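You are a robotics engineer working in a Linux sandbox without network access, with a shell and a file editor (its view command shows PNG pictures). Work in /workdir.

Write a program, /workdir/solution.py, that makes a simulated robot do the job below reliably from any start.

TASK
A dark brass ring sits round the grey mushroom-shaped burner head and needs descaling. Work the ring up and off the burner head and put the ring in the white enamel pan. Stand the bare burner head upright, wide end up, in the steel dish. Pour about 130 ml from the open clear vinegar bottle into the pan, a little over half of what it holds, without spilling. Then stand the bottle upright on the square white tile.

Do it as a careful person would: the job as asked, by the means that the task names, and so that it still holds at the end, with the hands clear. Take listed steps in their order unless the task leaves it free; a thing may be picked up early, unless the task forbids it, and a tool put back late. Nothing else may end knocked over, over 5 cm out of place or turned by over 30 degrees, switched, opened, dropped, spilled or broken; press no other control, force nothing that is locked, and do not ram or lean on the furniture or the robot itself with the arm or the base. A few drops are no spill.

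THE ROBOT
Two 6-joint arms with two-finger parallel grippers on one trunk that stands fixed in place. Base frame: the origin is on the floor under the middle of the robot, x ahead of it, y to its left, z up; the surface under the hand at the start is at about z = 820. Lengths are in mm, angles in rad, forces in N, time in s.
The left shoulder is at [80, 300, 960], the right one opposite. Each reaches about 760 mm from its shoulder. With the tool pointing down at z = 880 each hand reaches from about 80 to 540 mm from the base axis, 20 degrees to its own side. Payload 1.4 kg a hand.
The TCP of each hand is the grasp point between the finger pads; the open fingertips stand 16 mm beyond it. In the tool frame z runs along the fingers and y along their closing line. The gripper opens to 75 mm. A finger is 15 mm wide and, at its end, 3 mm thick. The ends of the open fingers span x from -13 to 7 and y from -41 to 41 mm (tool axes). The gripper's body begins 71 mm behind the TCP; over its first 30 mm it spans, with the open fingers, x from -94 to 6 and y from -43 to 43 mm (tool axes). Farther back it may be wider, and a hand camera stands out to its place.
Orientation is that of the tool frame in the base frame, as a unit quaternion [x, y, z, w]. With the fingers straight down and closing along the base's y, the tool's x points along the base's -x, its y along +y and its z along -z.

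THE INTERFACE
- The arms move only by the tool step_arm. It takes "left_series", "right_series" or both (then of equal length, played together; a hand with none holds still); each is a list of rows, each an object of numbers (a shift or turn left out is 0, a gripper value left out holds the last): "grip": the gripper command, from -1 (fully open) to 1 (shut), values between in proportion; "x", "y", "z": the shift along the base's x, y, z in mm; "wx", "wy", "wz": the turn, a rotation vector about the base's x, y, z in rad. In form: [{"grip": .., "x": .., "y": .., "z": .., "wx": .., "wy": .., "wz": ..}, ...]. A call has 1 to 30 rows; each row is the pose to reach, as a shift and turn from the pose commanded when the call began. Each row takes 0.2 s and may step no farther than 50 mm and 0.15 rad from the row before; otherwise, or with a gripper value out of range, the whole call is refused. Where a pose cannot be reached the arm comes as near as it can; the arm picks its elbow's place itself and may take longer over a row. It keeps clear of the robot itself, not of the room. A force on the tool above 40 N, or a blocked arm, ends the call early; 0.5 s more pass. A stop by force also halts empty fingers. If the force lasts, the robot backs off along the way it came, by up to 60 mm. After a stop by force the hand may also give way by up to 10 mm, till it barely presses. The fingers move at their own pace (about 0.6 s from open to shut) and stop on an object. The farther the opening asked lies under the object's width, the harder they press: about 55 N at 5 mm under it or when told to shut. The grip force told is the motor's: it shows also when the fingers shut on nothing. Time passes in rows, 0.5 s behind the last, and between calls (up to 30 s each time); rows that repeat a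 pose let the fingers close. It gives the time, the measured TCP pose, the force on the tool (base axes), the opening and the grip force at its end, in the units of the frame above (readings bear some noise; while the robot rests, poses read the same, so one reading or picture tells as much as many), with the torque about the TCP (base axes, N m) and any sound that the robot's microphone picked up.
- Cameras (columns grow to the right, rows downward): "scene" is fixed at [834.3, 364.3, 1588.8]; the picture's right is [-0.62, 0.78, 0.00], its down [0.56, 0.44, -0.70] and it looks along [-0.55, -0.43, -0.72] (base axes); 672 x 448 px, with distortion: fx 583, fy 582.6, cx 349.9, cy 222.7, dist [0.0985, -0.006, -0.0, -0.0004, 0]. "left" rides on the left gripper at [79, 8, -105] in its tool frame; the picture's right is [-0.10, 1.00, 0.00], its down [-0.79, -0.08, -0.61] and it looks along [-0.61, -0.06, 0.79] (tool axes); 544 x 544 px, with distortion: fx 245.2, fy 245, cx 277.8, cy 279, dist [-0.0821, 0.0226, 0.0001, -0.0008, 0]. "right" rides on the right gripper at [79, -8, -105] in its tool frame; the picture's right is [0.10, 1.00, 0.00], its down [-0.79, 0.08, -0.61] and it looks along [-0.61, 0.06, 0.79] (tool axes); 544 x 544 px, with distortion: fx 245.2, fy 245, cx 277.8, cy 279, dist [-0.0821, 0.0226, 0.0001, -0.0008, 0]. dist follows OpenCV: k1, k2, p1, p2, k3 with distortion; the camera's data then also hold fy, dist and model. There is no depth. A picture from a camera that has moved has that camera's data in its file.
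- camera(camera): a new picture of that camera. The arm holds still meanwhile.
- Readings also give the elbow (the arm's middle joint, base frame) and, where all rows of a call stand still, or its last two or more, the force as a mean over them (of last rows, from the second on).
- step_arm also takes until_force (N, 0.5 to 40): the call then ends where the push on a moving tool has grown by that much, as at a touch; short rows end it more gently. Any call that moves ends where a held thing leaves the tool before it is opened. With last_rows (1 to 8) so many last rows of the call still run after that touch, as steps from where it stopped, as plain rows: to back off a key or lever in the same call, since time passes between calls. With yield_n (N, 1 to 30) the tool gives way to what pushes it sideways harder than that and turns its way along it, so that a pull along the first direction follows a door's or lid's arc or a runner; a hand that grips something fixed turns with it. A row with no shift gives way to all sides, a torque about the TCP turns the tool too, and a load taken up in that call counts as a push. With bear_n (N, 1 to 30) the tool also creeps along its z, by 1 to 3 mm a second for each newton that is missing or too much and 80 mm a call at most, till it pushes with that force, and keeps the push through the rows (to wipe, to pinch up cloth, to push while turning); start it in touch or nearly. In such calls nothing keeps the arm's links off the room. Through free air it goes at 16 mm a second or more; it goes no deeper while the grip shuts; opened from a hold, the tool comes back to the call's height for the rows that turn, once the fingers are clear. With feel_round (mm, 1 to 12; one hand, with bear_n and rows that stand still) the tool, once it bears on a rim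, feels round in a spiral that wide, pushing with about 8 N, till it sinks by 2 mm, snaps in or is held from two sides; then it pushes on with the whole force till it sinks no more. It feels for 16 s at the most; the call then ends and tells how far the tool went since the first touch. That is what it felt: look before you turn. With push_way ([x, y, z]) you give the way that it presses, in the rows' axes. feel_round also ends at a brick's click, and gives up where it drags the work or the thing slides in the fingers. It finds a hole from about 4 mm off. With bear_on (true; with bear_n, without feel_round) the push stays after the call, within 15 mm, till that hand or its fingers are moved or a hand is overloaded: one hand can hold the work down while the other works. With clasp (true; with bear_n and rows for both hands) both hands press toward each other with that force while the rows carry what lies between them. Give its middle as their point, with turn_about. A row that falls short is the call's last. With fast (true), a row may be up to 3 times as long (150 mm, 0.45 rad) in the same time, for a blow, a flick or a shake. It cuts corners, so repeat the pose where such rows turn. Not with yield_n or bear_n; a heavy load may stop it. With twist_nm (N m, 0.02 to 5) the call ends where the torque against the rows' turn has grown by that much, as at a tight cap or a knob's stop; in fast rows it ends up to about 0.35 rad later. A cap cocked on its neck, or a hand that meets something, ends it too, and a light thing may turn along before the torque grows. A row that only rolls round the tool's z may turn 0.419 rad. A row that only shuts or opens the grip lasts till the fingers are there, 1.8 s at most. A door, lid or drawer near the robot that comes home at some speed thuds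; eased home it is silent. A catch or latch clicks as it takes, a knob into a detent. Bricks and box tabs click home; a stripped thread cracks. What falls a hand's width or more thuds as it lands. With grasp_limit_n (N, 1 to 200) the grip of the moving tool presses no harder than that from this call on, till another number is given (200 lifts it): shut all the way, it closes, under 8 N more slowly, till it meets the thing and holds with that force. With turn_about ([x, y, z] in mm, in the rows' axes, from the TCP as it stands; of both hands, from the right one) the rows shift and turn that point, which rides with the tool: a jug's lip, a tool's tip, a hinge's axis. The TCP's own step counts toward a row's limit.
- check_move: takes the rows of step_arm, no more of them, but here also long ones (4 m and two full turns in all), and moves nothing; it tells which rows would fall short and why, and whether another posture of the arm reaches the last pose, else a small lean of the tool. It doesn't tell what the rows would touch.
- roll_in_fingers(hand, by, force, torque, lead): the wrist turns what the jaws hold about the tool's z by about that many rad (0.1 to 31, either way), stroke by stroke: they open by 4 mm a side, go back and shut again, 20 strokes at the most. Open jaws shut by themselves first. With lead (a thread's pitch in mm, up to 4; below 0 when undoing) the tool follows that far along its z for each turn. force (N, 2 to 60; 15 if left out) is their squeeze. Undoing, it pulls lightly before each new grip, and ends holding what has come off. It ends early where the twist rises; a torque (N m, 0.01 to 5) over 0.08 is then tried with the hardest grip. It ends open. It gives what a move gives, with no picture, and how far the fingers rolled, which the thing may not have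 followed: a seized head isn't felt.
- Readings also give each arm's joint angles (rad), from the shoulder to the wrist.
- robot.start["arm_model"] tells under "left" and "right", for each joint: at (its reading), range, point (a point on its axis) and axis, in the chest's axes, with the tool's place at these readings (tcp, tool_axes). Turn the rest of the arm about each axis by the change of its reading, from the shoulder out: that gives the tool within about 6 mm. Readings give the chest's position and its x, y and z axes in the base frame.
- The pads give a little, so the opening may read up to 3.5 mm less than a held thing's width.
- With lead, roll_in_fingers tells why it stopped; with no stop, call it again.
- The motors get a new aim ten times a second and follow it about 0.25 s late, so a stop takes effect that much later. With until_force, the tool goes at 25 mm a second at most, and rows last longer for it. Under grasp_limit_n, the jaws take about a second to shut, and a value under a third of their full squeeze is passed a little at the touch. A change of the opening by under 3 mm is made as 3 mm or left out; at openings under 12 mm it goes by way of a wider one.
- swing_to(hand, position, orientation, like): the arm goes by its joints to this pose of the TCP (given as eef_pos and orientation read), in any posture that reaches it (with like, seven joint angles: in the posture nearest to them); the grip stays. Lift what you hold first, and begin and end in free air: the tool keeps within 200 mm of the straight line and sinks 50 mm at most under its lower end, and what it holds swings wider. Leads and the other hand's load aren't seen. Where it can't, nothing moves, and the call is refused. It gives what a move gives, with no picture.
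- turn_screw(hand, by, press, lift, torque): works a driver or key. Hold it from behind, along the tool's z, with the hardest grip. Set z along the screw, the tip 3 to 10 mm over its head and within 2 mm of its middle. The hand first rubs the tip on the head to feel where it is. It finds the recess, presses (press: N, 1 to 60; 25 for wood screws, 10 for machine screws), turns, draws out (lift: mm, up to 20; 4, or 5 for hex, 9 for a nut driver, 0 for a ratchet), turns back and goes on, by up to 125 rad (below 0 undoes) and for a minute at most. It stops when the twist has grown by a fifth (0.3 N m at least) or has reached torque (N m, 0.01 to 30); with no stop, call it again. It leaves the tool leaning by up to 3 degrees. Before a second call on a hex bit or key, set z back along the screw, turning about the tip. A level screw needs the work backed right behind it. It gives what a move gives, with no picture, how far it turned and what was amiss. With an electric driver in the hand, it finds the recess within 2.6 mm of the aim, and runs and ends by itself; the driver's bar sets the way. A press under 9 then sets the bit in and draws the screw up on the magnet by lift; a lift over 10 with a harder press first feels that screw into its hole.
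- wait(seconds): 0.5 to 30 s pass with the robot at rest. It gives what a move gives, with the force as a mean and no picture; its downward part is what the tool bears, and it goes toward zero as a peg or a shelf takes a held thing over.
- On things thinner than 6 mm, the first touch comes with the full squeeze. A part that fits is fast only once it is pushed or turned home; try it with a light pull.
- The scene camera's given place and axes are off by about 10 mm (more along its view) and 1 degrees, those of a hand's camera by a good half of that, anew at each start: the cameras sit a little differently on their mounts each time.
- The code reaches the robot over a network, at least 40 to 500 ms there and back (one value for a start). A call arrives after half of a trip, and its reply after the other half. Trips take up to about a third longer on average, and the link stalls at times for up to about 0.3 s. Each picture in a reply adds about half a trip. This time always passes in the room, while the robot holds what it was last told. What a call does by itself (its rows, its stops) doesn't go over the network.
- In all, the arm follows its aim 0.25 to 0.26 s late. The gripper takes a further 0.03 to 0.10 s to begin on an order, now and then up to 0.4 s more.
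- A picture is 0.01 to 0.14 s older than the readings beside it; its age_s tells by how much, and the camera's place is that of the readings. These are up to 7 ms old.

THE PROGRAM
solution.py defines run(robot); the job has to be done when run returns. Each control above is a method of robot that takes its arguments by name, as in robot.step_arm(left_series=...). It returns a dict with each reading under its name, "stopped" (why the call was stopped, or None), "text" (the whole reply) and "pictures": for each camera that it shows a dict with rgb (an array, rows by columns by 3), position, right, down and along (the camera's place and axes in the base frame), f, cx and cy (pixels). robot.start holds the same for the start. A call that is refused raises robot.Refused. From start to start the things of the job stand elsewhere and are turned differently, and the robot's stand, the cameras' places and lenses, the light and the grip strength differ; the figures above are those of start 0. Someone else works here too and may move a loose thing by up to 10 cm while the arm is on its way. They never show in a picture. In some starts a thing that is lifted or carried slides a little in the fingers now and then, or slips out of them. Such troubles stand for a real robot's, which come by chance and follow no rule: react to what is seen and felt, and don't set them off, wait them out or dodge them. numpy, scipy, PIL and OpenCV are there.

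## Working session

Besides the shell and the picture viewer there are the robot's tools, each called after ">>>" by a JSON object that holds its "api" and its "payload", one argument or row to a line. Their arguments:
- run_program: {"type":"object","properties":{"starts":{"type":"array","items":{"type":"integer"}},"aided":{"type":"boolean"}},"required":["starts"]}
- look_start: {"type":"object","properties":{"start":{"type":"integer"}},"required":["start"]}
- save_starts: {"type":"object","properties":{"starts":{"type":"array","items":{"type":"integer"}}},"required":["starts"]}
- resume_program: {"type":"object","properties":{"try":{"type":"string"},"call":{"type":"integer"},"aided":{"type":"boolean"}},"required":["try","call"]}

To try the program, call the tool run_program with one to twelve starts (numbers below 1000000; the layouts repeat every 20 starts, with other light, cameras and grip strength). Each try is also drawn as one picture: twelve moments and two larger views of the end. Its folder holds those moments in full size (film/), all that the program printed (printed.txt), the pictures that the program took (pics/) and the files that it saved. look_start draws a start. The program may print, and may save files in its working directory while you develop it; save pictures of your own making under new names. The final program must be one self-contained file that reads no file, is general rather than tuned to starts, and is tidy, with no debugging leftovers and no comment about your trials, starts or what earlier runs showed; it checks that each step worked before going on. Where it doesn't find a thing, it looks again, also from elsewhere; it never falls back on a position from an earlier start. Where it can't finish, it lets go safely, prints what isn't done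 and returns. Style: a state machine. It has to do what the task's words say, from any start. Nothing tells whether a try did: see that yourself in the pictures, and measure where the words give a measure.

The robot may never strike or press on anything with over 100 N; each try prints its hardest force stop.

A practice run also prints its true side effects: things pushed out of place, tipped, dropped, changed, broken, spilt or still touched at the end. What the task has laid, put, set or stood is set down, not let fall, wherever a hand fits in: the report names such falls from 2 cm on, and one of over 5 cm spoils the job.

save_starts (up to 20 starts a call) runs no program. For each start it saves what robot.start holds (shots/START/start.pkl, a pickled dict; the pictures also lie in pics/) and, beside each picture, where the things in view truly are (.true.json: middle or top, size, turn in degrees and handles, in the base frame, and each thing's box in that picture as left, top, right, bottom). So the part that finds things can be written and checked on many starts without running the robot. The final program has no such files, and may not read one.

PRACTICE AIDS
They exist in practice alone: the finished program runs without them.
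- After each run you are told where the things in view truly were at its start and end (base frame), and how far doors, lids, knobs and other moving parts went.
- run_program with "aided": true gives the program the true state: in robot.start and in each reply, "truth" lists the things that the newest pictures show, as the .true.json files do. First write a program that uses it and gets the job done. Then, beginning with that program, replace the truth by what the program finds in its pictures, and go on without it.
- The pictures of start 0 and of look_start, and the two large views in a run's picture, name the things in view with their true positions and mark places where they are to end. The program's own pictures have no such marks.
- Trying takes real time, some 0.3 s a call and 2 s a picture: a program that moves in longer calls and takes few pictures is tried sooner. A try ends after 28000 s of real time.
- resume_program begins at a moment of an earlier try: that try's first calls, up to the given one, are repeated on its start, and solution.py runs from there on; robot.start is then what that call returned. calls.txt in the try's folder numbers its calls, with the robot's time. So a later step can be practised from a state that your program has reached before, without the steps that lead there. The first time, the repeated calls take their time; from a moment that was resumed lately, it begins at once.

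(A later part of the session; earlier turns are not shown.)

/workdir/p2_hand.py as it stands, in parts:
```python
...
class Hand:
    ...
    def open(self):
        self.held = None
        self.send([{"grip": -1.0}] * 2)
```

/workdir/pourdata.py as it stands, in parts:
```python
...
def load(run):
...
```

```bash
cd /workdir; cat p4_job.py; cat devwrap.py; cat dev_main.py
```

```text
# --------------------------------------------------------------------------------- pouring

WANTED = 130.0          # ml
FLOW = 14.0             # ml that leave the bottle for each further degree of tilt
ONSET = 83.3            # degrees of tilt at which a bottle of the nominal fill begins to pour
DRY_TILT = 68.0         # degrees of tilt at which it is far from pouring
FILL_SPREAD, GAUGE_SPREAD = 20.0, 12.0      # ml
# How far the brass seems to begin above its dry foot (mm), and the volume in the pan (ml).
GAUGE = ((0.0, 1.0, 2.6, 3.7, 4.8, 9.3, 14.0), (0.0, 50.0, 78.0, 105.0, 130.0, 208.0, 290.0))


def brass_level(view, ring):
    """Height over the ring's foot from which its far inner wall shows as brass, or None."""
    heights = np.arange(-8, 28, 0.25)
    around = heading(bearing_of(ring.p - view.p) + np.radians(np.arange(-36, 37, 1.5)))
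    colour = view.sample(view.project(ring.p + 33 * around + heights[:, None, None] * UP))
    yellow = np.median((colour[..., :2].mean(2) - colour[..., 2]) / (colour.mean(2) + 0.05), 1)
    low, brass = np.argmin(yellow[heights < 16]), np.median(yellow[heights > 16])
    if brass - yellow[low] < 0.1:
        return None
    half = (brass + yellow[low]) / 2
    k = low + np.argmax(yellow[low:] > half)
    return np.interp(half, yellow[k - 1:k + 1], heights[k - 1:k + 1])


class Dose:
    """How much has been poured, from the bottle's tilt and from the pool's depth at the ring."""

    def __init__(self):
        self.tilt = DRY_TILT    # the greatest tilt so far, in degrees
        self.dry_level = None
        self.onsets = []        # what each sight of the pool says about the onset
        self.done = False

    def note(self, tilt, level):
        self.tilt = max(self.tilt, tilt)
        if level is None or self.dry_level is None:
            return
        seen = np.interp(level - self.dry_level, *GAUGE)
        if max(seen, self.volume()) > 65:
            self.onsets.append(self.tilt - seen / FLOW)

    def onset(self):
        if not self.onsets:
            return ONSET
        trust = FILL_SPREAD ** 2 / (FILL_SPREAD ** 2 + GAUGE_SPREAD ** 2)
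        return ONSET + trust * np.clip(np.mean(self.onsets[-3:]) - ONSET, -6.0, 6.0)

    def volume(self):
        return FLOW * max(self.tilt - self.onset(), 0.0)

    def next_tilt(self):
        """The tilt to go to next, or None if there is enough in the pan."""
        missing = self.onset() + WANTED / FLOW - self.tilt
        if missing < 0.35:
            return None
        return self.tilt + (missing if missing < 1.6 else min(0.55 * missing, 6.0))


# ------------------------------------------------------------------------------------- job

STEPS = (("ring", "pan"), ("head", "dish"), ("bottle", "tile"))
GRIP_WIDTH = {"ring": 67.5, "head": 46.5, "bottle": 60.5}
WITHIN = {"pan": 50.0, "dish": 42.0, "tile": 15.0}      # how far off its middle a thing may stand
LOOKOUTS = ((320, 15, 1060, 55, 12), (400, 28, 1070, 45, 0), (420, 0, 1060, 48, 5),
            (330, 30, 1080, 50, 25))
PATIENCE = 10           # troubles after which the job is given up


class Job:
    """The state machine. Each state is a method that returns the next one."""

    def __init__(self, robot):
        self.robot = robot
        self.world = World(robot)
        self.planner = Planner(self.world)
        self.dose = Dose()
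        self.hand = self.world.hands["right"]       # the hand at work
        self.name, self.target = STEPS[0]           # the thing that it moves, and where to
        self.way = None                             # the planner's choice for the present move
        self.planned_for = {}                       # the places of the things at that choice
        self.planned_hold = None                    # and how the held one lay in the fingers
        self.placed = set()
        self.troubles = 0

    def run(self):
        state = self.begin
        while state:
            try:
                state = state()
            except Trouble as trouble:
                print(f"{state.__name__}: {trouble}")
                self.troubles += 1
                if self.troubles <= PATIENCE:
                    state = self.recover
                else:
                    state = self.report if state == self.give_up else self.give_up

    # ---- helpers

    def look(self):
        self.world.look(("scene", self.world.other(self.hand).side, self.hand.side))
        if self.hand.held:
            self.check_grip()
            self.world.check_hold(self.hand)

    def grips(self):
        return abs(self.hand.width - GRIP_WIDTH[self.name]) < 6

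    def check_grip(self):
        if not self.grips():
            raise Trouble(f"the {self.name} is not in the fingers")

    def plan(self, way):
        self.way = way
        self.planned_for = {thing.name: thing.p for thing in self.world.things()}
        self.planned_hold = self.hand.held

    def plan_holds(self, needed):
        """Whether the needed thing is still seen, and all things are as they were planned for."""
        held, before = self.hand.held, self.planned_hold
        if held and (np.linalg.norm(held.p - before.p) > 8 or held.R[:, 2] @ before.R[:, 2] < 0.997):
            return False
        return self.world.knows(needed) and all(
            flat_distance(thing.p, self.planned_for.get(thing.name, np.inf)) < 12
            for thing in self.world.things())

    def travel(self, hand, goal):
        hand.glide(self.planner.route(hand, goal), 90.0 if hand.held else 130.0)

    def park(self, hand, lookout=0):
        goal = hand.station(*LOOKOUTS[lookout])
        if hand.held:
            foot = (goal[0] + 60 * heading(facing(goal[1]))) * [1, 1, 0] + (TABLE + 90) * UP
            goal = holding_pose(hand.held, foot, facing(goal[1]))
        if gap(hand.pose(), goal)[0] > 30:
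            self.travel(hand, goal)

    def withdraw(self):
        """Opens the fingers and takes them off the thing that they were at."""
        hand = self.hand
        hand.open()
        back, up = (70, 10) if self.name == "bottle" else (10, 65)
        hand.glide([within_reach(hand, shifted(hand.pose(), back, up))], 40.0, 0.0)

    def stands_right(self, name, target):
        world = self.world
        return (world.knows(name) and world.knows(target)
                and flat_distance(world.thing(name).p, world.thing(target).p) < WITHIN[target])

    def needed(self):
        """The things that the next move cannot do without."""
        names = [self.target] if self.hand.held else [self.name, self.target]
        return names + ["pan"] * (self.name == "bottle" and not self.dose.done)

    def grasp_pose(self):
        pitch, bearing = self.way
        return holding_pose(planned_hold(self.name, pitch), self.world.thing(self.name).p, bearing)

    def place_pose(self):
        offset, bearing, tip = self.way
        foot = self.world.thing(self.target).p + FLOOR[self.target] * UP + offset
        return holding_pose(self.hand.held, foot, bearing, tip)

    def pour_pose(self, tilt):
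        return pouring_pose(self.hand, self.world.thing("pan"), self.way, np.radians(tilt))

    def bottle_tilt(self):
        return np.degrees(self.hand.held.moved(*self.hand.pose()).tilt())

    def tip_to(self, tilt, rate):
        """Tips the bottle at a rate in degrees a second; a long turn also corrects its place."""
        now, (p, R) = self.bottle_tilt(), self.hand.pose()
        planned = self.pour_pose(now)
        shift, twist = p - planned[0], turn_vector(R @ planned[1].T)
        poses = []
        for next_tilt in np.linspace(now, tilt, 2 + int(abs(tilt - now) / (0.2 * rate)))[1:]:
            p, R = self.pour_pose(next_tilt)
            kept = np.interp(abs(next_tilt - now), (8.0, 30.0), (1.0, 0.0))
            poses.append((p + kept * shift, turn(kept * twist) @ R))
        self.hand.follow(poses, trimmed=True)

    def pool_level(self):
        """Looks into the pan with the free hand: where the brass begins, if that can be told."""
        view = self.world.glance(self.world.other(self.hand).side, "pan")
        if view is None:
            raise Trouble("the pan is no longer under the bottle")
        if self.stands_right("ring", "pan"):
            return brass_level(view, self.world.thing("ring"))
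        return None

    # ---- states

    def begin(self):
        for hand in self.world.hands.values():
            hand.glide([within_reach(hand, shifted(hand.pose(), up=80)), hand.station(*LOOKOUTS[0])])
        self.world.look(("scene",), ("pan", "ring"))
        return self.survey

    def survey(self):
        """Looks from one place after another until all things that are still to move are found."""
        wanted = set(NAMES) - self.placed - {self.hand.held and self.name}
        for lookout in range(len(LOOKOUTS)):
            for hand in self.world.hands.values():
                self.park(hand, lookout)
            self.look()
            if all(map(self.world.knows, wanted)):
                break
        for name in self.needed():
            if not self.world.knows(name):
                raise Trouble(f"the {name} is not to be seen")
        return self.choose

    def choose(self):
        """Picks the first step that is not done."""
        if not self.hand.held:
            for self.name, self.target in STEPS:
                unseen = not (self.world.knows(self.name) and self.world.knows(self.target))
                stands = self.stands_right(self.name, self.target) or (
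                    unseen and self.name in self.placed)
                if not stands or (self.name == "bottle" and not self.dose.done):
                    self.placed.discard(self.name)
                    break
            else:
                return self.report
        if not all(map(self.world.knows, self.needed())):
            return self.survey
        if not self.hand.held:
            return self.approach
        return self.bring_bottle if self.name == "bottle" and not self.dose.done else self.carry

    def approach(self):
        """Brings the open fingers in front of the thing, looking twice on the way."""
        self.hand, *way = self.planner.grasp(self.name, self.target)
        hand, standoff = self.hand, GRASPS[self.name].standoff
        self.plan(way)
        self.park(self.world.other(hand))
        for back, up in ((standoff + 10, 60), (standoff, 10)):
            self.travel(hand, within_reach(hand, shifted(self.grasp_pose(), back, up)))
            self.look()
            if not self.plan_holds(self.name):
                return self.choose
        return self.take

    def take(self):
        hand, grasp, pose = self.hand, GRASPS[self.name], self.grasp_pose()
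        hand.settle(shifted(pose, grasp.standoff, 10))
        hand.glide([pose], 40.0)
        hand.settle(pose)
        hand.shut()
        self.check_grip()
        hand.held = planned_hold(self.name, self.way[0])
        self.world.take_up(self.name)
        return self.lift

    def lift(self):
        hand = self.hand
        goal = within_reach(hand, shifted(hand.pose(), up=GRASPS[self.name].lift))
        hand.glide([goal], 35.0, WEIGHT[self.name] - 0.01 * self.dose.volume())
        self.look()
        return self.choose

    def bring_bottle(self):
        """Brings the upright bottle to the pan."""
        self.park(self.world.other(self.hand))
        self.plan(self.planner.pour(self.hand))
        self.travel(self.hand, self.pour_pose(0.0))
        self.look()
        return self.tip_bottle if self.plan_holds("pan") else self.choose

    def tip_bottle(self):
        """Tips the bottle to short of pouring and sets the other hand to watch the pan."""
        watcher = self.world.other(self.hand)
        self.tip_to(DRY_TILT, 12.0)
        self.travel(watcher, self.planner.watch(watcher))
        self.look()
        if not self.plan_holds("pan"):
            return self.right_bottle
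        if self.dose.tilt == DRY_TILT:
            self.dose.dry_level = self.pool_level()
        return self.pour

    def pour(self):
        """Tips the bottle a little farther and sees what has run out."""
        tilt = self.dose.next_tilt()
        if tilt is None:
            self.dose.done = True
            return self.right_bottle
        self.tip_to(tilt, 3.0)
        self.world.read(self.robot.wait(seconds=3.5 if tilt > ONSET - 3 else 1.5))
        self.check_grip()
        self.dose.note(self.bottle_tilt(), self.pool_level())
        return self.pour

    def right_bottle(self):
        if self.bottle_tilt() > DRY_TILT:
            self.tip_to(DRY_TILT, 10.0)
        self.park(self.world.other(self.hand))
        self.tip_to(0.0, 14.0)
        self.hand.weight = WEIGHT["bottle"] - 0.01 * self.dose.volume()
        self.look()
        return self.choose

    def carry(self):
        """Brings the held thing over its target."""
        hand = self.hand
        self.park(self.world.other(hand))
        self.plan(self.planner.place(hand, hand.held, self.target)[1])
        up = HEIGHT[self.target] - FLOOR[self.target] + 22
        self.travel(hand, within_reach(hand, shifted(self.place_pose(), up=up)))
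        self.look()
        return self.set_down if self.plan_holds(self.target) else self.choose

    def set_down(self):
        hand, pose = self.hand, self.place_pose()
        hand.glide([shifted(pose, up=12)], 40.0)
        hand.settle(shifted(pose, up=10))
        hand.glide([shifted(pose, up=-4)], 20.0, 0.0)
        return self.release

    def release(self):
        hand = self.hand
        self.world.put(hand.held.moved(*hand.pose()), 4.0)
        self.placed.add(self.name)
        self.withdraw()
        self.look()
        self.park(hand)
        self.look()
        return self.choose

    def recover(self):
        """Gets back to a state from which the next step can be chosen."""
        hand = self.hand
        if hand.held and self.grips():
            if self.name == "bottle" and self.bottle_tilt() > 15:
                return self.right_bottle
            hand.glide([within_reach(hand, shifted(hand.pose(), up=25))], 40.0)
            self.look()
            return self.choose
        if hand.held:
            self.world.lose(hand.held.moved(*hand.pose()))
        self.withdraw()
        return self.survey

    def give_up(self):
        hand = self.hand
        if hand.held and self.grips():
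            foot = self.planner.free_spot(hand)
            pose = holding_pose(hand.held, foot, facing(hand.pose()[1]))
            self.travel(hand, shifted(pose, up=30))
            hand.glide([shifted(pose, up=-4)], 20.0, 0.0)
        self.withdraw()
        return self.report

    def report(self):
        for name, target in STEPS:
            if not self.stands_right(name, target):
                print(f"Not done, or not seen to be: the {name} at the {target}.")
        if not self.dose.done:
            print("Not done: the pouring.")
        print(f"About {self.dose.volume():.0f} ml have been poured.")


def run(robot):
    Job(robot).run()
"""dev wrapper: records all calls, logs estimates against truth (aided), prints a short log"""
import sys,pickle,time,traceback,numpy as np,cv2
import core
TN={'brass collar':'ring','stove burner head':'head','enamel soaking pan':'pan','steel parts dish':'dish','vinegar bottle':'bottle','glue drip tile':'tile'}
np.set_printoptions(precision=1,suppress=True,linewidth=200)
class Rec:
    def __init__(s,robot):
        s._r=robot;s.start=robot.start;s.Refused=robot.Refused;s.calls=[];s.truth={};s.clock=0;s.note(robot.start);s.lines=[];s.extra=[];s.views=[];s.state=''
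    def note(s,rep):
        for t in rep.get('truth') or []:
            if t['name'] in TN:s.truth[TN[t['name']]]=t
        s.clock=rep.get('clock',s.clock)
    def log(s,*a): s.lines.append('[%d %.0fs] '%(len(s.calls),s.clock)+' '.join(map(str,a)))
    def __getattr__(s,n):
        f=getattr(s._r,n)
        def g(**k):
            rep=f(**k);s.note(rep)
            s.calls.append((n,k,rep))
            if rep.get('stopped'):s.log('STOPPED',rep['stopped'])
            snd=[l for l in rep.get('text','').split('\n') if 'sound' in l]
            if snd:s.log('SOUND',snd)
            return rep
        return g
def wrap(cls,n,f):
    o=getattr(cls,n);o=getattr(o,'orig',o)
    def g(*a,**k):
        r=o(*a,**k);f(a,r);return r
    g.orig=o;g.__name__=n;setattr(cls,n,g)
def foot(t): return np.array([*t['centre'][:2],t['foot_top_z'][0]])
def instrument(R):
    def looked(a,r):
        w=a[0];views=[w.views[c] for c in a[1]];o=[]
        for t in w.things():
            e=''
            if t.name in R.truth:e='%+.0f%+.0f'%tuple((t.p-foot(R.truth[t.name]))[:2])
            th=w.things(None,False)
            o.append('%s%s %s %s'%(t.name,'?'*(t.name in w.doubted),e,'/'.join('%.0f:%.0f'%(100*s,10*h) if h>.1 else '-' for s,h in (v.support(t,th) for v in views))))
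        R.log('look',''.join(c[0] for c in a[1]),' | '.join(o))
    wrap(core.World,'look',looked)
    def held(a,r):
        w,h=a;t=h.held.moved(*h.pose());tr=R.truth.get(t.name)
        c=t.to_base(core.HEIGHT[t.name]/2*core.UP)
        R.log('hold',t.name,'w',h.width,'p',h.held.p,'axis',np.degrees(np.arctan2(-h.held.R[2,2],-h.held.R[0,2])).round(1),np.degrees(h.held.R[1,2]).round(1),'tilt %.1f'%np.degrees(t.tilt()),'sup %.2f'%w.views[h.side].support(t)[0],*(('err',c-tr['centre'],'true tilt',tr['tilt']) if tr else ()))
    wrap(core.World,'check_hold',held)
    wrap(core.Planner,'grasp',lambda a,r:R.log('grasp',a[1],r[0].side,r[1],'sw',round(np.degrees(r[2]-r[0].bearing(a[0].world.thing(a[1]).p)))))
    def glided(a,r):
        h,g=a[0],a[1][-1];p,Q=h.pose();R.log('  glide',h.side[0],len(a[1]),g[0],'err',p-g[0],np.degrees(core.turn_vector(Q@g[1].T)))
    wrap(core.Hand,'glide',glided)
    def settled(a,r):
        h,g=a[0],a[1];p,Q=h.pose();R.log('  settle',h.side[0],'err',p-g[0],np.degrees(core.turn_vector(Q@g[1].T)))
    wrap(core.Hand,'settle',settled)
    def tipped(a,r):
        j=a[0];p,Q=j.hand.pose();g=j.pour_pose(j.bottle_tilt());R.log('  tip %.1f -> %.1f'%(a[1],j.bottle_tilt()),'err',p-g[0],np.degrees(core.turn_vector(Q@g[1].T)),'lead %.0f'%core.gap(j.hand.arm.pose(j.hand.aim),j.hand.arm.pose(j.hand.q))[0],'room %.0f'%j.planner.room(j.hand,[(p,Q)],j.hand.width,j.hand.held)[0])
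    wrap(core.Job,'tip_to',tipped)
    wrap(core.Hand,'shut',lambda a,r:R.log('  shut',a[0].width))
    wrap(core.Dose,'note',lambda a,r:R.log('dose tilt %.1f'%a[1],'true',R.truth.get('bottle',{}).get('tilt'),'rise',None if a[2] is None or a[0].dry_level is None else round(a[2]-a[0].dry_level,1),'onsets',np.array(a[0].onsets),'vol %.0f'%a[0].volume()))
    def pictured(a,v):
        w=a[0];R.extra.append(dict(tag=R.state,cam=a[1],call=len(R.calls)-1,view=v,clock=R.clock,truth=dict(R.truth)));R.views.append((R.extra[-1],w))
    wrap(core.World,'picture',pictured)
    for n in STATES:
        o=getattr(core.Job,n);o=getattr(o,'orig',o)
        def g(j,o=o,n=n):
            R.state=n;R.log('==',n,j.name)
            try:return o(j)
            except core.Trouble as t:R.log('TROUBLE',t);raise
            finally:flush(R)
        g.orig=o;g.__name__=n;setattr(core.Job,n,g)
    for n in('look','glance','check_hold'):
        o=getattr(core.World,n)
        def g(*a,o=o,**k):
            if o.__name__!='check_hold':flush(R)
            r=o(*a,**k);snap(R);return r
        g.orig=o.orig if hasattr(o,'orig') else o;g.__name__=n;setattr(core.World,n,g)
def snap(R):
    for e,w in R.views:
        v=e['view'];e.update(p=v.p,R=v.R,free=v.free,things=[(t.name,t.p,t.R) for t in w.things()],doubted=set(w.doubted),held=[(lambda t:(t.name,t.p,t.R))(h.held.moved(*h.pose())) for h in w.hands.values() if h.held])
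def flush(R):
    for e,w in R.views:del e['view']
    R.views=[]
STATES='begin survey choose approach take lift bring_bottle tip_bottle pour right_bottle carry set_down release recover give_up report'.split()
def drive(robot,job=None):
    R=Rec(robot);instrument(R);t0=time.process_time();J=job or core.Job
    try:
        j=J(R);j.R=R;j.run()
    except Exception: R.log('EXC',traceback.format_exc());print(traceback.format_exc()[-600:])
    flush(R);R.log('cpu %.0f'%(time.process_time()-t0))
    open('log.txt','w').write('\n'.join(R.lines)+'\n')
    pickle.dump((R.start,R.calls,R.extra),open('rec.pkl','wb'))
import sys; sys.path.insert(0,'/workdir')
import devwrap
def run(robot): devwrap.drive(robot)
```

```bash
cd /workdir; cat summ.py calls.py rec.py; ls runs; ls runs/013_start34 runs/009_start25
```

```text
import sys,re,numpy as np
for run in sys.argv[1:]:
    L=open(f'{run}/log.txt').read().split('\n');st=[l.split()[3] for l in L if ' == ' in l]
    extra={s:st.count(s)-n for s,n in dict(survey=1,approach=3,take=3,bring_bottle=1,tip_bottle=1,carry=3,set_down=3,recover=0).items() if st.count(s)!=n}
    dbt=[(l.split()[0][1:],''.join(m[0] for m in re.findall(r'(\w+)\?',l))) for l in L if ' look ' in l and '?' in l]
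    first=[len(l.split('|'))*('look s ' in l and ':' in l) if 'look s ' in l else len(l.split('|')) for l in L if ' look ' in l][:3]
    tips=[re.search(r'lead (\d+) room (\S+)',l).groups() for l in L if '  tip ' in l]
    dose=[l for l in L if 'dose' in l]
    print(run[5:],'found',first,extra,'doubt',dbt[:6],'lead',max([int(t[0]) for t in tips] or [0]),'room',min([int(t[1]) for t in tips] or [0]),dose and dose[-1].split('dose')[1],L[-2].split(']')[1])
    for l in L:
        if 'TROUBLE' in l or 'SOUND' in l or 'EXC' in l:print('    ',l[:130])
import pickle,sys,numpy as np
from core import *
np.set_printoptions(precision=2,suppress=True,linewidth=220)
run,a,b=sys.argv[1],int(sys.argv[2]),int(sys.argv[3]);side=sys.argv[4] if len(sys.argv)>4 else 'right'
st,calls,ex=pickle.load(open(f'runs/{run}/rec.pkl','rb'))
A=Arm(st['arm_model'][side],np.array(st['chest position']));print('range',A.range.T)
for i,(n,k,r) in enumerate(calls[a-1:b],a):
    if n=='camera':continue
    S=k.get(side+'_series') or [{}];w=S[-1]
    print(i,n,len(S),np.array([w.get(c,0) for c in('x','y','z','wx','wy','wz')]),'q',np.array(r[side+'_joint angles'])[A.used],'p',r[side+'_eef_pos'],'F',r[side+'_force'],'w',r[side+'_grip_width'],(r['stopped'] or '')[:30])
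import pickle,cv2,numpy as np
from core import *
np.set_printoptions(precision=1,suppress=True,linewidth=200)
def views(run):
    st,calls,ex=pickle.load(open(f'runs/{run}/rec.pkl','rb'));V=[]
    for e in ex:
        if 'p' not in e:continue
        pic=calls[e['call']][2]['pictures'][e['cam']];v=View(e['cam'],pic);v.p,v.R,v.free=e['p'],e['R'],e['free'];v.rgb=pic['rgb'];v.tag=e['tag'];v.call=e['call']+1
        v.things={n:Thing(n,p,R) for n,p,R in e['things']};v.held={n:Thing(n,p,R) for n,p,R in e['held']};v.clock=e['clock'];v.truth=e['truth'];v.doubted=e['doubted'];V.append(v)
    return V
def drawn(v,gamma=1.):
    im=np.ascontiguousarray(((v.rgb[...,::-1]/255.)**gamma*255).astype(np.uint8));T=[*v.things.values(),*v.held.values()]
    for t in T:
        l,_,_=v.edges(t,T,7.)
        for u in v.project(t.to_base(l)):cv2.circle(im,tuple(int(round(x)) for x in u),0,(0,0,255) if t.name not in v.doubted else (255,0,255),1)
    if v.camera!='scene':im=np.ascontiguousarray(im[::-1,::-1])
    cv2.putText(im,f'{v.call} {v.tag} {v.camera}',(3,14),0,.5,(0,255,255),1);return im
if __name__=='__main__':
    import sys
    V={v.call:v for v in views(sys.argv[1])};ims=[drawn(V[int(c)]) for c in sys.argv[2:]]
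    ims=[cv2.copyMakeBorder(i,0,544-i.shape[0],0,672-i.shape[1],0) if any(j.shape[1]>544 for j in ims) else i for i in ims];n=min(3,len(ims))
    while len(ims)%n:ims.append(ims[0]*0)
    cv2.imwrite('v/a.png',np.vstack([np.hstack(ims[i:i+n]) for i in range(0,len(ims),n)]))
002_start1
003_start1
004_start1
004_start12
004_start3
004_start6
005_start1
006_start1
006_start3
006_start7
006_start8
007_start16
007_start2
008_start20
008_start25
008_start29
008_start33
009_start21
009_start22
009_start23
009_start24
009_start25
009_start26
009_start27
009_start28
010_start25
011_start25
012_start25
013_start23
013_start25
013_start30
013_start31
013_start32
013_start34
013_start35
013_start36
013_start37
013_start38
013_start39
013_start45
runs/009_start25:
calls.txt
film
film.png
log.txt
pics
printed.txt
rec.pkl
solution.py

runs/013_start34:
calls.txt
film
film.png
pics
printed.txt
solution.py
```

```bash
cd /workdir; cat t_plan2.py layouts.py; python3 -c "
import pickle,numpy as np
np.set_printoptions(precision=2,suppress=True)
s=pickle.load(open('shots/1/start.pkl','rb'))
print(s['arm_model']['left'])
"; cat shots/1/*scene.true.json 2>/dev/null | head -c 3000; ls shots/1 shots/1/pics
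```

```text
from t_plan import *
class J(Job):
    def pour(s):
        h=s.hand;w=s.world;o=w.other(h);o.mount=w.given_mount[o.side]
        way=s.planner.pour(h);at=lambda d:pouring_pose(h,w.thing('pan'),way,np.radians(d))
        s.travel(h,at(0));h.follow([at(d) for d in range(0,69,4)]);g=s.planner.watch(o);s.travel(o,g)
        eye=g[0]+g[1]@o.mount[0]-w.thing('pan').p-25*UP
        out.append('POUR sw%.0f tw%.0f r%d eye d%.0f el%.0f sw%.0f room %s'%(np.degrees(way[0]-h.bearing(w.thing('pan').p)),np.degrees(way[1]),way[2],np.linalg.norm(eye),np.degrees(np.arcsin(unit(eye)[2])),np.degrees(facing(g[1])-o.bearing(w.thing('pan').p)),s.planner.room(h,[at(d) for d in (68,80,90,100)],h.width,h.held).round()))
        s.park(o);h.follow([at(d) for d in range(68,-1,-4)]);s.poured=True
        return s.carry
    def choose(s):
        s.name,s.target=STEPS[2]
        return None if s.poured else s.approach
for n in (0,3,6,7,8,9,11,14,15):
    T=truth(n);j=J(Rob(n));out.clear();t0=time.time()
    for k in NAMES:j.world.put(Thing(k,np.r_[T[{'ring':'pan','head':'dish'}.get(k,k)]['centre'][:2],820]),1)
    try:j.run()
    except Trouble as e:out.append('TROUBLE %s'%e)
    print(n,*out,'%.1fs'%(time.time()-t0))
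import json,pickle,numpy as np
NAMES={'brass collar':'ring','stove burner head':'head','enamel soaking pan':'pan','steel parts dish':'dish','vinegar bottle':'bottle','glue drip tile':'tile','vinegar bottle cap':'cap'}
def truth(s):
    T={}
    for c in ['left','right','scene']:
        for t in json.load(open(f'/workdir/shots/{s}/pics/000_{c}.true.json'))['things']: T[NAMES.get(t['name'],t['name'])]=t
    return T
if __name__=='__main__':
    for s in range(20):
        T=truth(s);b=np.array(T['ring']['centre'][:2]) if 'ring' in T else np.array(T['head']['centre'][:2])
        st=pickle.load(open(f'shots/{s}/start.pkl','rb'))
        print(s,b,*[f"{n}{(np.array(T[n]['centre'][:2])-b).astype(int).tolist()}" for n in('pan','dish','bottle','tile','cap') if n in T],np.round(st['chest position']),np.round(st['pictures']['scene']['position']))
    T=truth(1);b=np.array(T['ring']['centre'])*[1,1,0]
    for n,t in T.items(): print(n,np.array(t['centre'])-b,t['size'],t.get('yaw'))
    st=pickle.load(open(f'shots/1/start.pkl','rb'));print(st['arm_model']['right'])
{'at': [0.00506, 0.46199, 0.0, 1.61303, 1.08088, 1.57725, -0.00506], 'range': [[-2.58309, 3.01942], [-1.53589, 2.05949], [0.0, 0.0], [0.03491, 3.05433], [-1.53589, 1.53589], [0.03491, 3.10669], [-2.05949, 2.05949]], 'point': [[60.0, 300.0, -40.9], [80.0, 299.9, 0.0], [80.0, 299.9, 0.0], [197.7, 299.3, 236.3], [441.2, 298.0, 170.5], [479.6, 297.9, 95.9], [439.6, 298.3, 61.2]], 'axis': [[0.0, 0.0, -1.0], [0.0051, 1.0, 0.0], [0.0, 0.0, 0.0], [0.0051, 1.0, 0.0], [0.0051, 1.0, 0.0], [0.9999, -0.0051, -0.0144], [0.0144, -0.0066, 0.9999]], 'slides': [False, False, False, False, False, False, False], 'tcp': [393.7, 299.6, -69.2], 'tool_axes': [[-0.9998, 0.0101, 0.0144], [0.0102, 0.9999, 0.0065], [-0.0144, 0.0066, -0.9999]]}
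shots/1:
pics
start.pkl

shots/1/pics:
000_left.json
000_left.png
000_left.true.json
000_right.json
000_right.png
000_right.true.json
000_scene.json
000_scene.png
000_scene.true.json
```

```bash
cd /workdir; cat t_plan.py; cat runs/013_start34/printed.txt | head -30; tail -30 runs/013_start34/calls.txt; ls runs/013_start34/pics | tr '\n' ' '; grep -n "" runs/009_start25/log.txt | sed -n '60,110p' | cut -c1-220
```

```text
"""offline planner test with true positions"""
import pickle,time,sys,core
from core import *
from layouts import truth
class Rob:
    class Refused(Exception):pass
    def __init__(s,n): s.start=pickle.load(open(f'shots/{n}/start.pkl','rb'))
World.find_mount=lambda s,v:None
def follow(s,poses,weight=None,trimmed=False):
    for p in poses:
        q=s.joints(p)
        if q is None: raise Trouble('reach')
        s.q=q
Hand.follow=follow
Hand.shut=lambda s,f:setattr(s,'width',60)
def op(s): s.held=None;s.width=75
Hand.open=op
World.look=lambda *a:None
World.check_hold=lambda *a:None
def wrap(cls,n,f):
    o=getattr(cls,n)
    def g(*a,**k):
        r=o(*a,**k);f(a,r);return r
    setattr(cls,n,g)
out=[]
wrap(Planner,'grasp',lambda a,r:out.append('| %s %s p%d sw%d m%.0f/%.0f'%(a[1],r[0].side[0],r[1],round(np.degrees(r[2]-r[0].bearing(a[0].world.thing(a[1]).p))),a[0].pick(r[0],a[1],r[1])[0],a[0].place(r[0],planned_hold(a[1],r[1]),a[2])[0])))
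wrap(Planner,'route',lambda a,r:out.append(str(len(r))))
if __name__=='__main__':
  for n in range(20):
    T=truth(n);j=Job(Rob(n));out.clear();t0=time.time()
    for k in NAMES:
        if k in T:j.world.put(Thing(k,np.r_[T[k]['centre'][:2],820]),1)
        else: print('no',k);j.world.put(Thing(k,np.r_[T['ring']['centre'][:2],820]+{'tile':[-40,-230,0],'dish':[0,200,0],'head':[0,0,0]}[k]),1)
    try:j.run()
    except Trouble as e:out.append('TROUBLE %s'%e)
    print(n,*out,'%.1fs'%(time.time()-t0))
carry: stopped in row 13 (right hand): the held thing left the tool; the commanded pose is now the measured one
survey: the head is not to be seen
survey: the head is not to be seen
survey: the head is not to be seen
survey: the head is not to be seen
survey: the head is not to be seen
survey: the head is not to be seen
survey: the head is not to be seen
survey: the head is not to be seen
211 378.9 s camera
212 379.1 s camera
213 379.3 s camera
214 384.1 s step_arm
215 386.8 s step_arm
216 388.6 s step_arm
217 390.9 s step_arm
218 391.0 s camera
219 391.3 s camera
220 391.5 s camera
221 397.4 s step_arm
222 399.2 s step_arm
223 399.4 s camera
224 399.6 s camera
225 399.8 s camera
226 406.2 s step_arm
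227 408.7 s step_arm
228 408.8 s camera
229 409.0 s camera
230 409.2 s camera
231 416.0 s step_arm
232 419.5 s step_arm
233 419.6 s camera
234 419.8 s camera
235 420.0 s camera
236 424.8 s step_arm
237 427.5 s step_arm
238 429.3 s step_arm
239 431.6 s step_arm
240 431.7 s camera
000_left.json 000_left.png 000_right.json 000_right.png 000_scene.json 000_scene.png 004_scene.json 004_scene.png 005_scene.json 005_scene.png 006_left.json 006_left.png 007_right.json 007_right.png 010_scene.json 010_scene.png 011_left.json 011_left.png 012_right.json 012_right.png 014_scene.json 014_scene.png 015_left.json 015_left.png 016_right.json 016_right.png 027_scene.json 027_scene.png 028_left.json 028_left.png 029_right.json 029_right.png 031_scene.json 031_scene.png 032_left.json 032_left.png 033_right.json 033_right.png 039_scene.json 039_scene.png 040_left.json 040_left.png 041_right.json 041_right.png 043_scene.json 043_scene.png 044_left.json 044_left.png 045_right.json 045_right.png 047_scene.json 047_scene.png 048_left.json 048_left.png 049_right.json 049_right.png 051_scene.json 051_scene.png 052_left.json 052_left.png 053_right.json 053_right.png 064_scene.json 064_scene.png 065_left.json 065_left.png 066_right.json 066_right.png 073_scene.json 073_scene.png 074_left.json 074_left.png 075_right.json 075_right.png 079_scene.json 079_scene.png 080_left.json 080_left.png 081_right.json 081_right.png 085_scene.json 085_scene.png 086_left.json 086_left.png 087_right.json 087_right.png 091_scene.json 091_scene.png 092_left.json 092_left.png 093_right.json 093_right.png 099_scene.json 099_scene.png 100_left.json 100_left.png 101_right.json 101_right.png 105_scene.json 105_scene.png 106_left.json 106_left.png 107_right.json 107_right.png 111_scene.json 111_scene.png 112_left.json 112_left.png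 113_right.json 113_right.png 117_scene.json 117_scene.png 118_left.json 118_left.png 119_right.json 119_right.png 125_scene.json 125_scene.png 126_left.json 126_left.png 127_right.json 127_right.png 130_scene.json 130_scene.png 131_left.json 131_left.png 132_right.json 132_right.png 135_scene.json 135_scene.png 136_left.json 136_left.png 137_right.json 137_right.png 140_scene.json 140_scene.png 141_left.json 141_left.png 142_right.json 142_right.png 148_scene.json 148_scene.png 149_left.json 149_left.png 150_right.json 150_right.png 153_scene.json 153_scene.png 154_left.json 154_left.png 155_right.json 155_right.png 158_scene.json 158_scene.png 159_left.json 159_left.png 160_right.json 160_right.png 163_scene.json 163_scene.png 164_left.json 164_left.png 165_right.json 165_right.png 170_scene.json 170_scene.png 171_left.json 171_left.png 172_right.json 172_right.png 175_scene.json 175_scene.png 176_left.json 176_left.png 177_right.json 177_right.png 180_scene.json 180_scene.png 181_left.json 181_left.png 182_right.json 182_right.png 185_scene.json 185_scene.png 186_left.json 186_left.png 187_right.json 187_right.png 192_scene.json 192_scene.png 193_left.json 193_left.png 194_right.json 194_right.png 197_scene.json 197_scene.png 198_left.json 198_left.png 199_right.json 199_right.png 202_scene.json 202_scene.png 203_left.json 203_left.png 204_right.json 204_right.png 207_scene.json 207_scene.png 208_left.json 208_left.png 209_right.json 209_right.png 214_scene.json 214_scene.png 215_left.json 215_left.png 216_right.json 216_right.png 219_scene.json 219_scene.png 220_left.json 220_left.png 221_right.json 221_right.png 224_scene.json 224_scene.png 225_left.json 225_left.png 226_right.json 226_right.png 229_scene.json 229_scene.png 230_left.json 230_left.png 231_right.json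 231_right.png 236_scene.json 236_scene.png 237_left.json 237_left.png 238_right.json 238_right.png 241_scene.json 241_scene.png 242_left.json 242_left.png 243_right.json 243_right.png 246_scene.json 246_scene.png 247_left.json 247_left.png 248_right.json 248_right.png 251_scene.json 251_scene.png 252_left.json 252_left.png 253_right.json 253_right.png 258_scene.json 258_scene.png 60:[72 140s]   glide l 1 [ 480.   300.1 1060. ] err [-3.6  2.2 -5.5] [0.4 0.9 0. ]
61:[73 143s]   glide r 1 [ 480.  -299.9 1060. ] err [-1.7 -0.1 -1.2] [ 0.1 -0.6  0.3]
62:[76 143s] look srl pan -0-13 86:10/77:7/77:10 | tile -4-8 92:9/93:4/- | dish +5-11 87:10/-/87:10 | bottle -4-12 35:10/63:10/- | ring -0-13 79:10/91:5/89:6 | head? +56-144 -1:8/-2:9/1:9
63:[77 151s]   glide l 1 [ 345.8  135.1 1080. ] err [-4.9  1.  -4.4] [ 0.9  0.3 -0.2]
64:[78 155s]   glide r 1 [ 345.8 -134.9 1080. ] err [-2.1 -1.6 -0.1] [ 0.5 -0.1 -0.3]
65:[81 155s] look srl pan -1-13 87:10/76:10/72:10 | tile -5-7 92:9/93:9/92:10 | dish +4-11 87:10/63:10/87:7 | bottle -5-11 37:10/52:10/51:10 | ring -1-13 79:10/91:6/90:6 | head? +56-144 -2:8/-8:9/-1:9
66:[81 155s] TROUBLE the head is not to be seen
67:[81 155s] == recover head
68:[83 163s]   glide l 1 [ 336.9  146.3 1143. ] err [-1.9  1.5 -5.1] [ 1.   0.2 -0. ]
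69:[83 163s] == survey head
70:[84 166s]   glide l 1 [ 369.1  217.3 1060. ] err [-2.6  1.4 -3. ] [ 0.5  0.4 -0. ]
71:[85 168s]   glide r 1 [ 369.1 -217.1 1060. ] err [-2.   0.4 -2.5] [-0.1 -0.4  0.2]
72:[88 168s] look srl pan -1-13 86:10/72:10/71:10 | tile -5-8 92:9/93:10/91:10 | dish +4-11 87:10/69:9/80:10 | bottle -5-11 36:10/65:9/52:8 | ring -1-13 79:10/89:6/90:6 | head? +56-144 -0:8/-7:9/-2:9
73:[89 175s]   glide l 1 [ 413.2  112.3 1070. ] err [-5.2  2.  -5.4] [ 0.7  0.9 -0. ]
74:[90 177s]   glide r 1 [ 413.2 -112.1 1070. ] err [-3.6 -0.7 -3.5] [-0.3 -0.3 -0.1]
75:[93 177s] look srl pan -1-13 87:10/79:10/76:10 | tile -4-8 92:9/93:5/94:10 | dish +4-11 87:10/73:10/87:10 | bottle -5-11 36:10/55:10/54:10 | ring -1-13 79:10/91:6/90:6 | head? +56-144 -1:8/-7:9/-2:9
76:[94 185s]   glide l 1 [ 480.   300.1 1060. ] err [-5.7  1.1 -5.7] [ 0.5  1.3 -0.1]
77:[95 187s]   glide r 1 [ 480.  -299.9 1060. ] err [-3.5  0.4 -0.4] [ 0.1 -0.5  0.2]
78:[98 187s] look srl pan -1-13 86:10/75:7/75:10 | tile -5-7 92:9/93:4/- | dish +4-11 87:10/-/87:10 | bottle -5-12 35:10/62:10/- | ring -1-13 79:10/91:5/89:6 | head? +56-144 -0:8/-2:9/-1:9
79:[99 195s]   glide l 1 [ 345.8  135.1 1080. ] err [-2.9  2.7 -2.7] [0.6 0.3 0.1]
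80:[100 199s]   glide r 1 [ 345.8 -134.9 1080. ] err [-2.5  1.6 -3.5] [ 0.3 -0.1 -0.4]
81:[103 199s] look srl pan -1-13 87:10/77:10/74:10 | tile -5-7 92:9/92:8/92:10 | dish +4-11 87:10/63:10/84:6 | bottle -5-11 37:10/50:10/50:10 | ring -1-13 79:10/92:6/91:6 | head? +56-144 -2:8/-9:9/-1:9
82:[103 199s] TROUBLE the head is not to be seen
83:[103 199s] == recover head
84:[105 208s]   glide l 1 [ 338.4  147.3 1143.4] err [-2.4  2.  -6.5] [0.9 0.4 0.1]
85:[105 208s] == survey head
86:[106 210s]   glide l 1 [ 369.1  217.3 1060. ] err [-2.   0.3 -3.2] [ 0.5  0.6 -0.2]
87:[107 212s]   glide r 1 [ 369.1 -217.1 1060. ] err [-4.   1.4 -2.7] [-0.2 -0.3  0.3]
88:[110 212s] look srl pan -1-13 86:10/72:10/72:10 | tile -5-7 92:9/93:10/92:10 | dish +4-11 87:10/69:8/79:10 | bottle -5-11 37:10/68:9/56:7 | ring -1-13 79:10/89:6/90:6 | head? +56-144 -1:8/-8:9/-3:9
89:[111 219s]   glide l 1 [ 413.2  112.3 1070. ] err [-2.8  0.1 -7.1] [0.5 1.  0.1]
90:[112 221s]   glide r 1 [ 413.2 -112.1 1070. ] err [-3.7 -0.4 -2.3] [ 0.2 -0.   0. ]
91:[115 221s] look srl pan -1-13 87:10/80:10/75:10 | tile -5-8 93:9/94:5/94:10 | dish +4-11 87:10/72:10/87:10 | bottle -5-11 35:10/53:10/54:10 | ring -1-13 79:10/92:6/90:6 | head? +56-144 -1:8/-7:9/-2:9
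92:[116 229s]   glide l 1 [ 480.   300.1 1060. ] err [-3.2  1.4 -6.3] [ 0.4  0.9 -0. ]
93:[117 232s]   glide r 1 [ 480.  -299.9 1060. ] err [-1.8  1.2 -1.3] [ 0.1 -0.3  0.4]
94:[120 232s] look srl pan -1-13 86:10/74:7/76:10 | tile -5-7 92:9/93:4/- | dish +4-11 87:10/-/89:10 | bottle -5-12 35:10/62:10/- | ring -1-13 79:10/91:5/89:6 | head? +56-144 -2:8/-3:9/0:9
95:[121 240s]   glide l 1 [ 345.8  135.1 1080. ] err [-4.   2.9 -5.7] [0.8 0.4 0. ]
96:[122 243s]   glide r 1 [ 345.8 -134.9 1080. ] err [-2.8  1.2 -0.6] [ 0.4 -0.3 -0.3]
97:[125 243s] look srl pan -2-13 87:10/78:10/71:10 | tile -6-7 92:9/93:8/92:10 | dish +4-11 87:10/62:10/86:6 | bottle -6-11 36:10/51:10/51:10 | ring -2-13 79:10/91:6/90:6 | head? +56-144 -1:8/-10:9/-2:9
98:[125 243s] TROUBLE the head is not to be seen
99:[125 243s] == recover head
100:[127 252s]   glide l 1 [ 337.4  146.6 1140.6] err [-2.2  2.5 -5.4] [1.  0.2 0.1]
101:[127 252s] == survey head
102:[128 254s]   glide l 1 [ 369.1  217.3 1060. ] err [-2.9  2.3 -2.4] [ 0.6  0.3 -0.3]
103:[129 257s]   glide r 1 [ 369.1 -217.1 1060. ] err [-2.   0.2 -1.9] [ 0.2 -0.3  0.2]
104:[132 257s] look srl pan -2-13 86:10/72:10/71:10 | tile -5-7 92:9/93:10/91:10 | dish +4-11 87:10/67:9/79:10 | bottle -6-11 36:10/67:9/57:7 | ring -2-13 79:10/89:6/89:6 | head? +56-144 -0:8/-7:9/-4:9
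105:[133 264s]   glide l 1 [ 413.2  112.3 1070. ] err [-2.7  3.3 -4.5] [ 0.9  0.9 -0.1]
106:[134 266s]   glide r 1 [ 413.2 -112.1 1070. ] err [-1.8 -1.5 -2.5] [ 0.  -0.4 -0.2]
107:[137 266s] look srl pan -2-13 87:10/79:10/77:10 | tile -5-8 92:9/93:5/94:10 | dish +4-11 87:10/72:10/87:10 | bottle -6-11 35:10/54:10/54:10 | ring -2-13 79:10/91:6/90:6 | head? +56-144 -2:8/-8:9/-3:9
108:[138 273s]   glide l 1 [ 480.   300.1 1060. ] err [-2.6  3.8 -4.9] [0.5 1.3 0. ]
109:[139 276s]   glide r 1 [ 480.  -299.9 1060. ] err [-2.5  2.3 -1.1] [-0.2 -0.5  0.4]
110:[142 276s] look srl pan -2-13 86:10/76:7/76:10 | tile -5-7 92:9/93:4/- | dish +4-11 87:10/-/87:10 | bottle -6-11 36:10/62:10/- | ring -2-13 79:10/91:5/89:6 | head? +56-144 -2:8/-3:9/0:9
```

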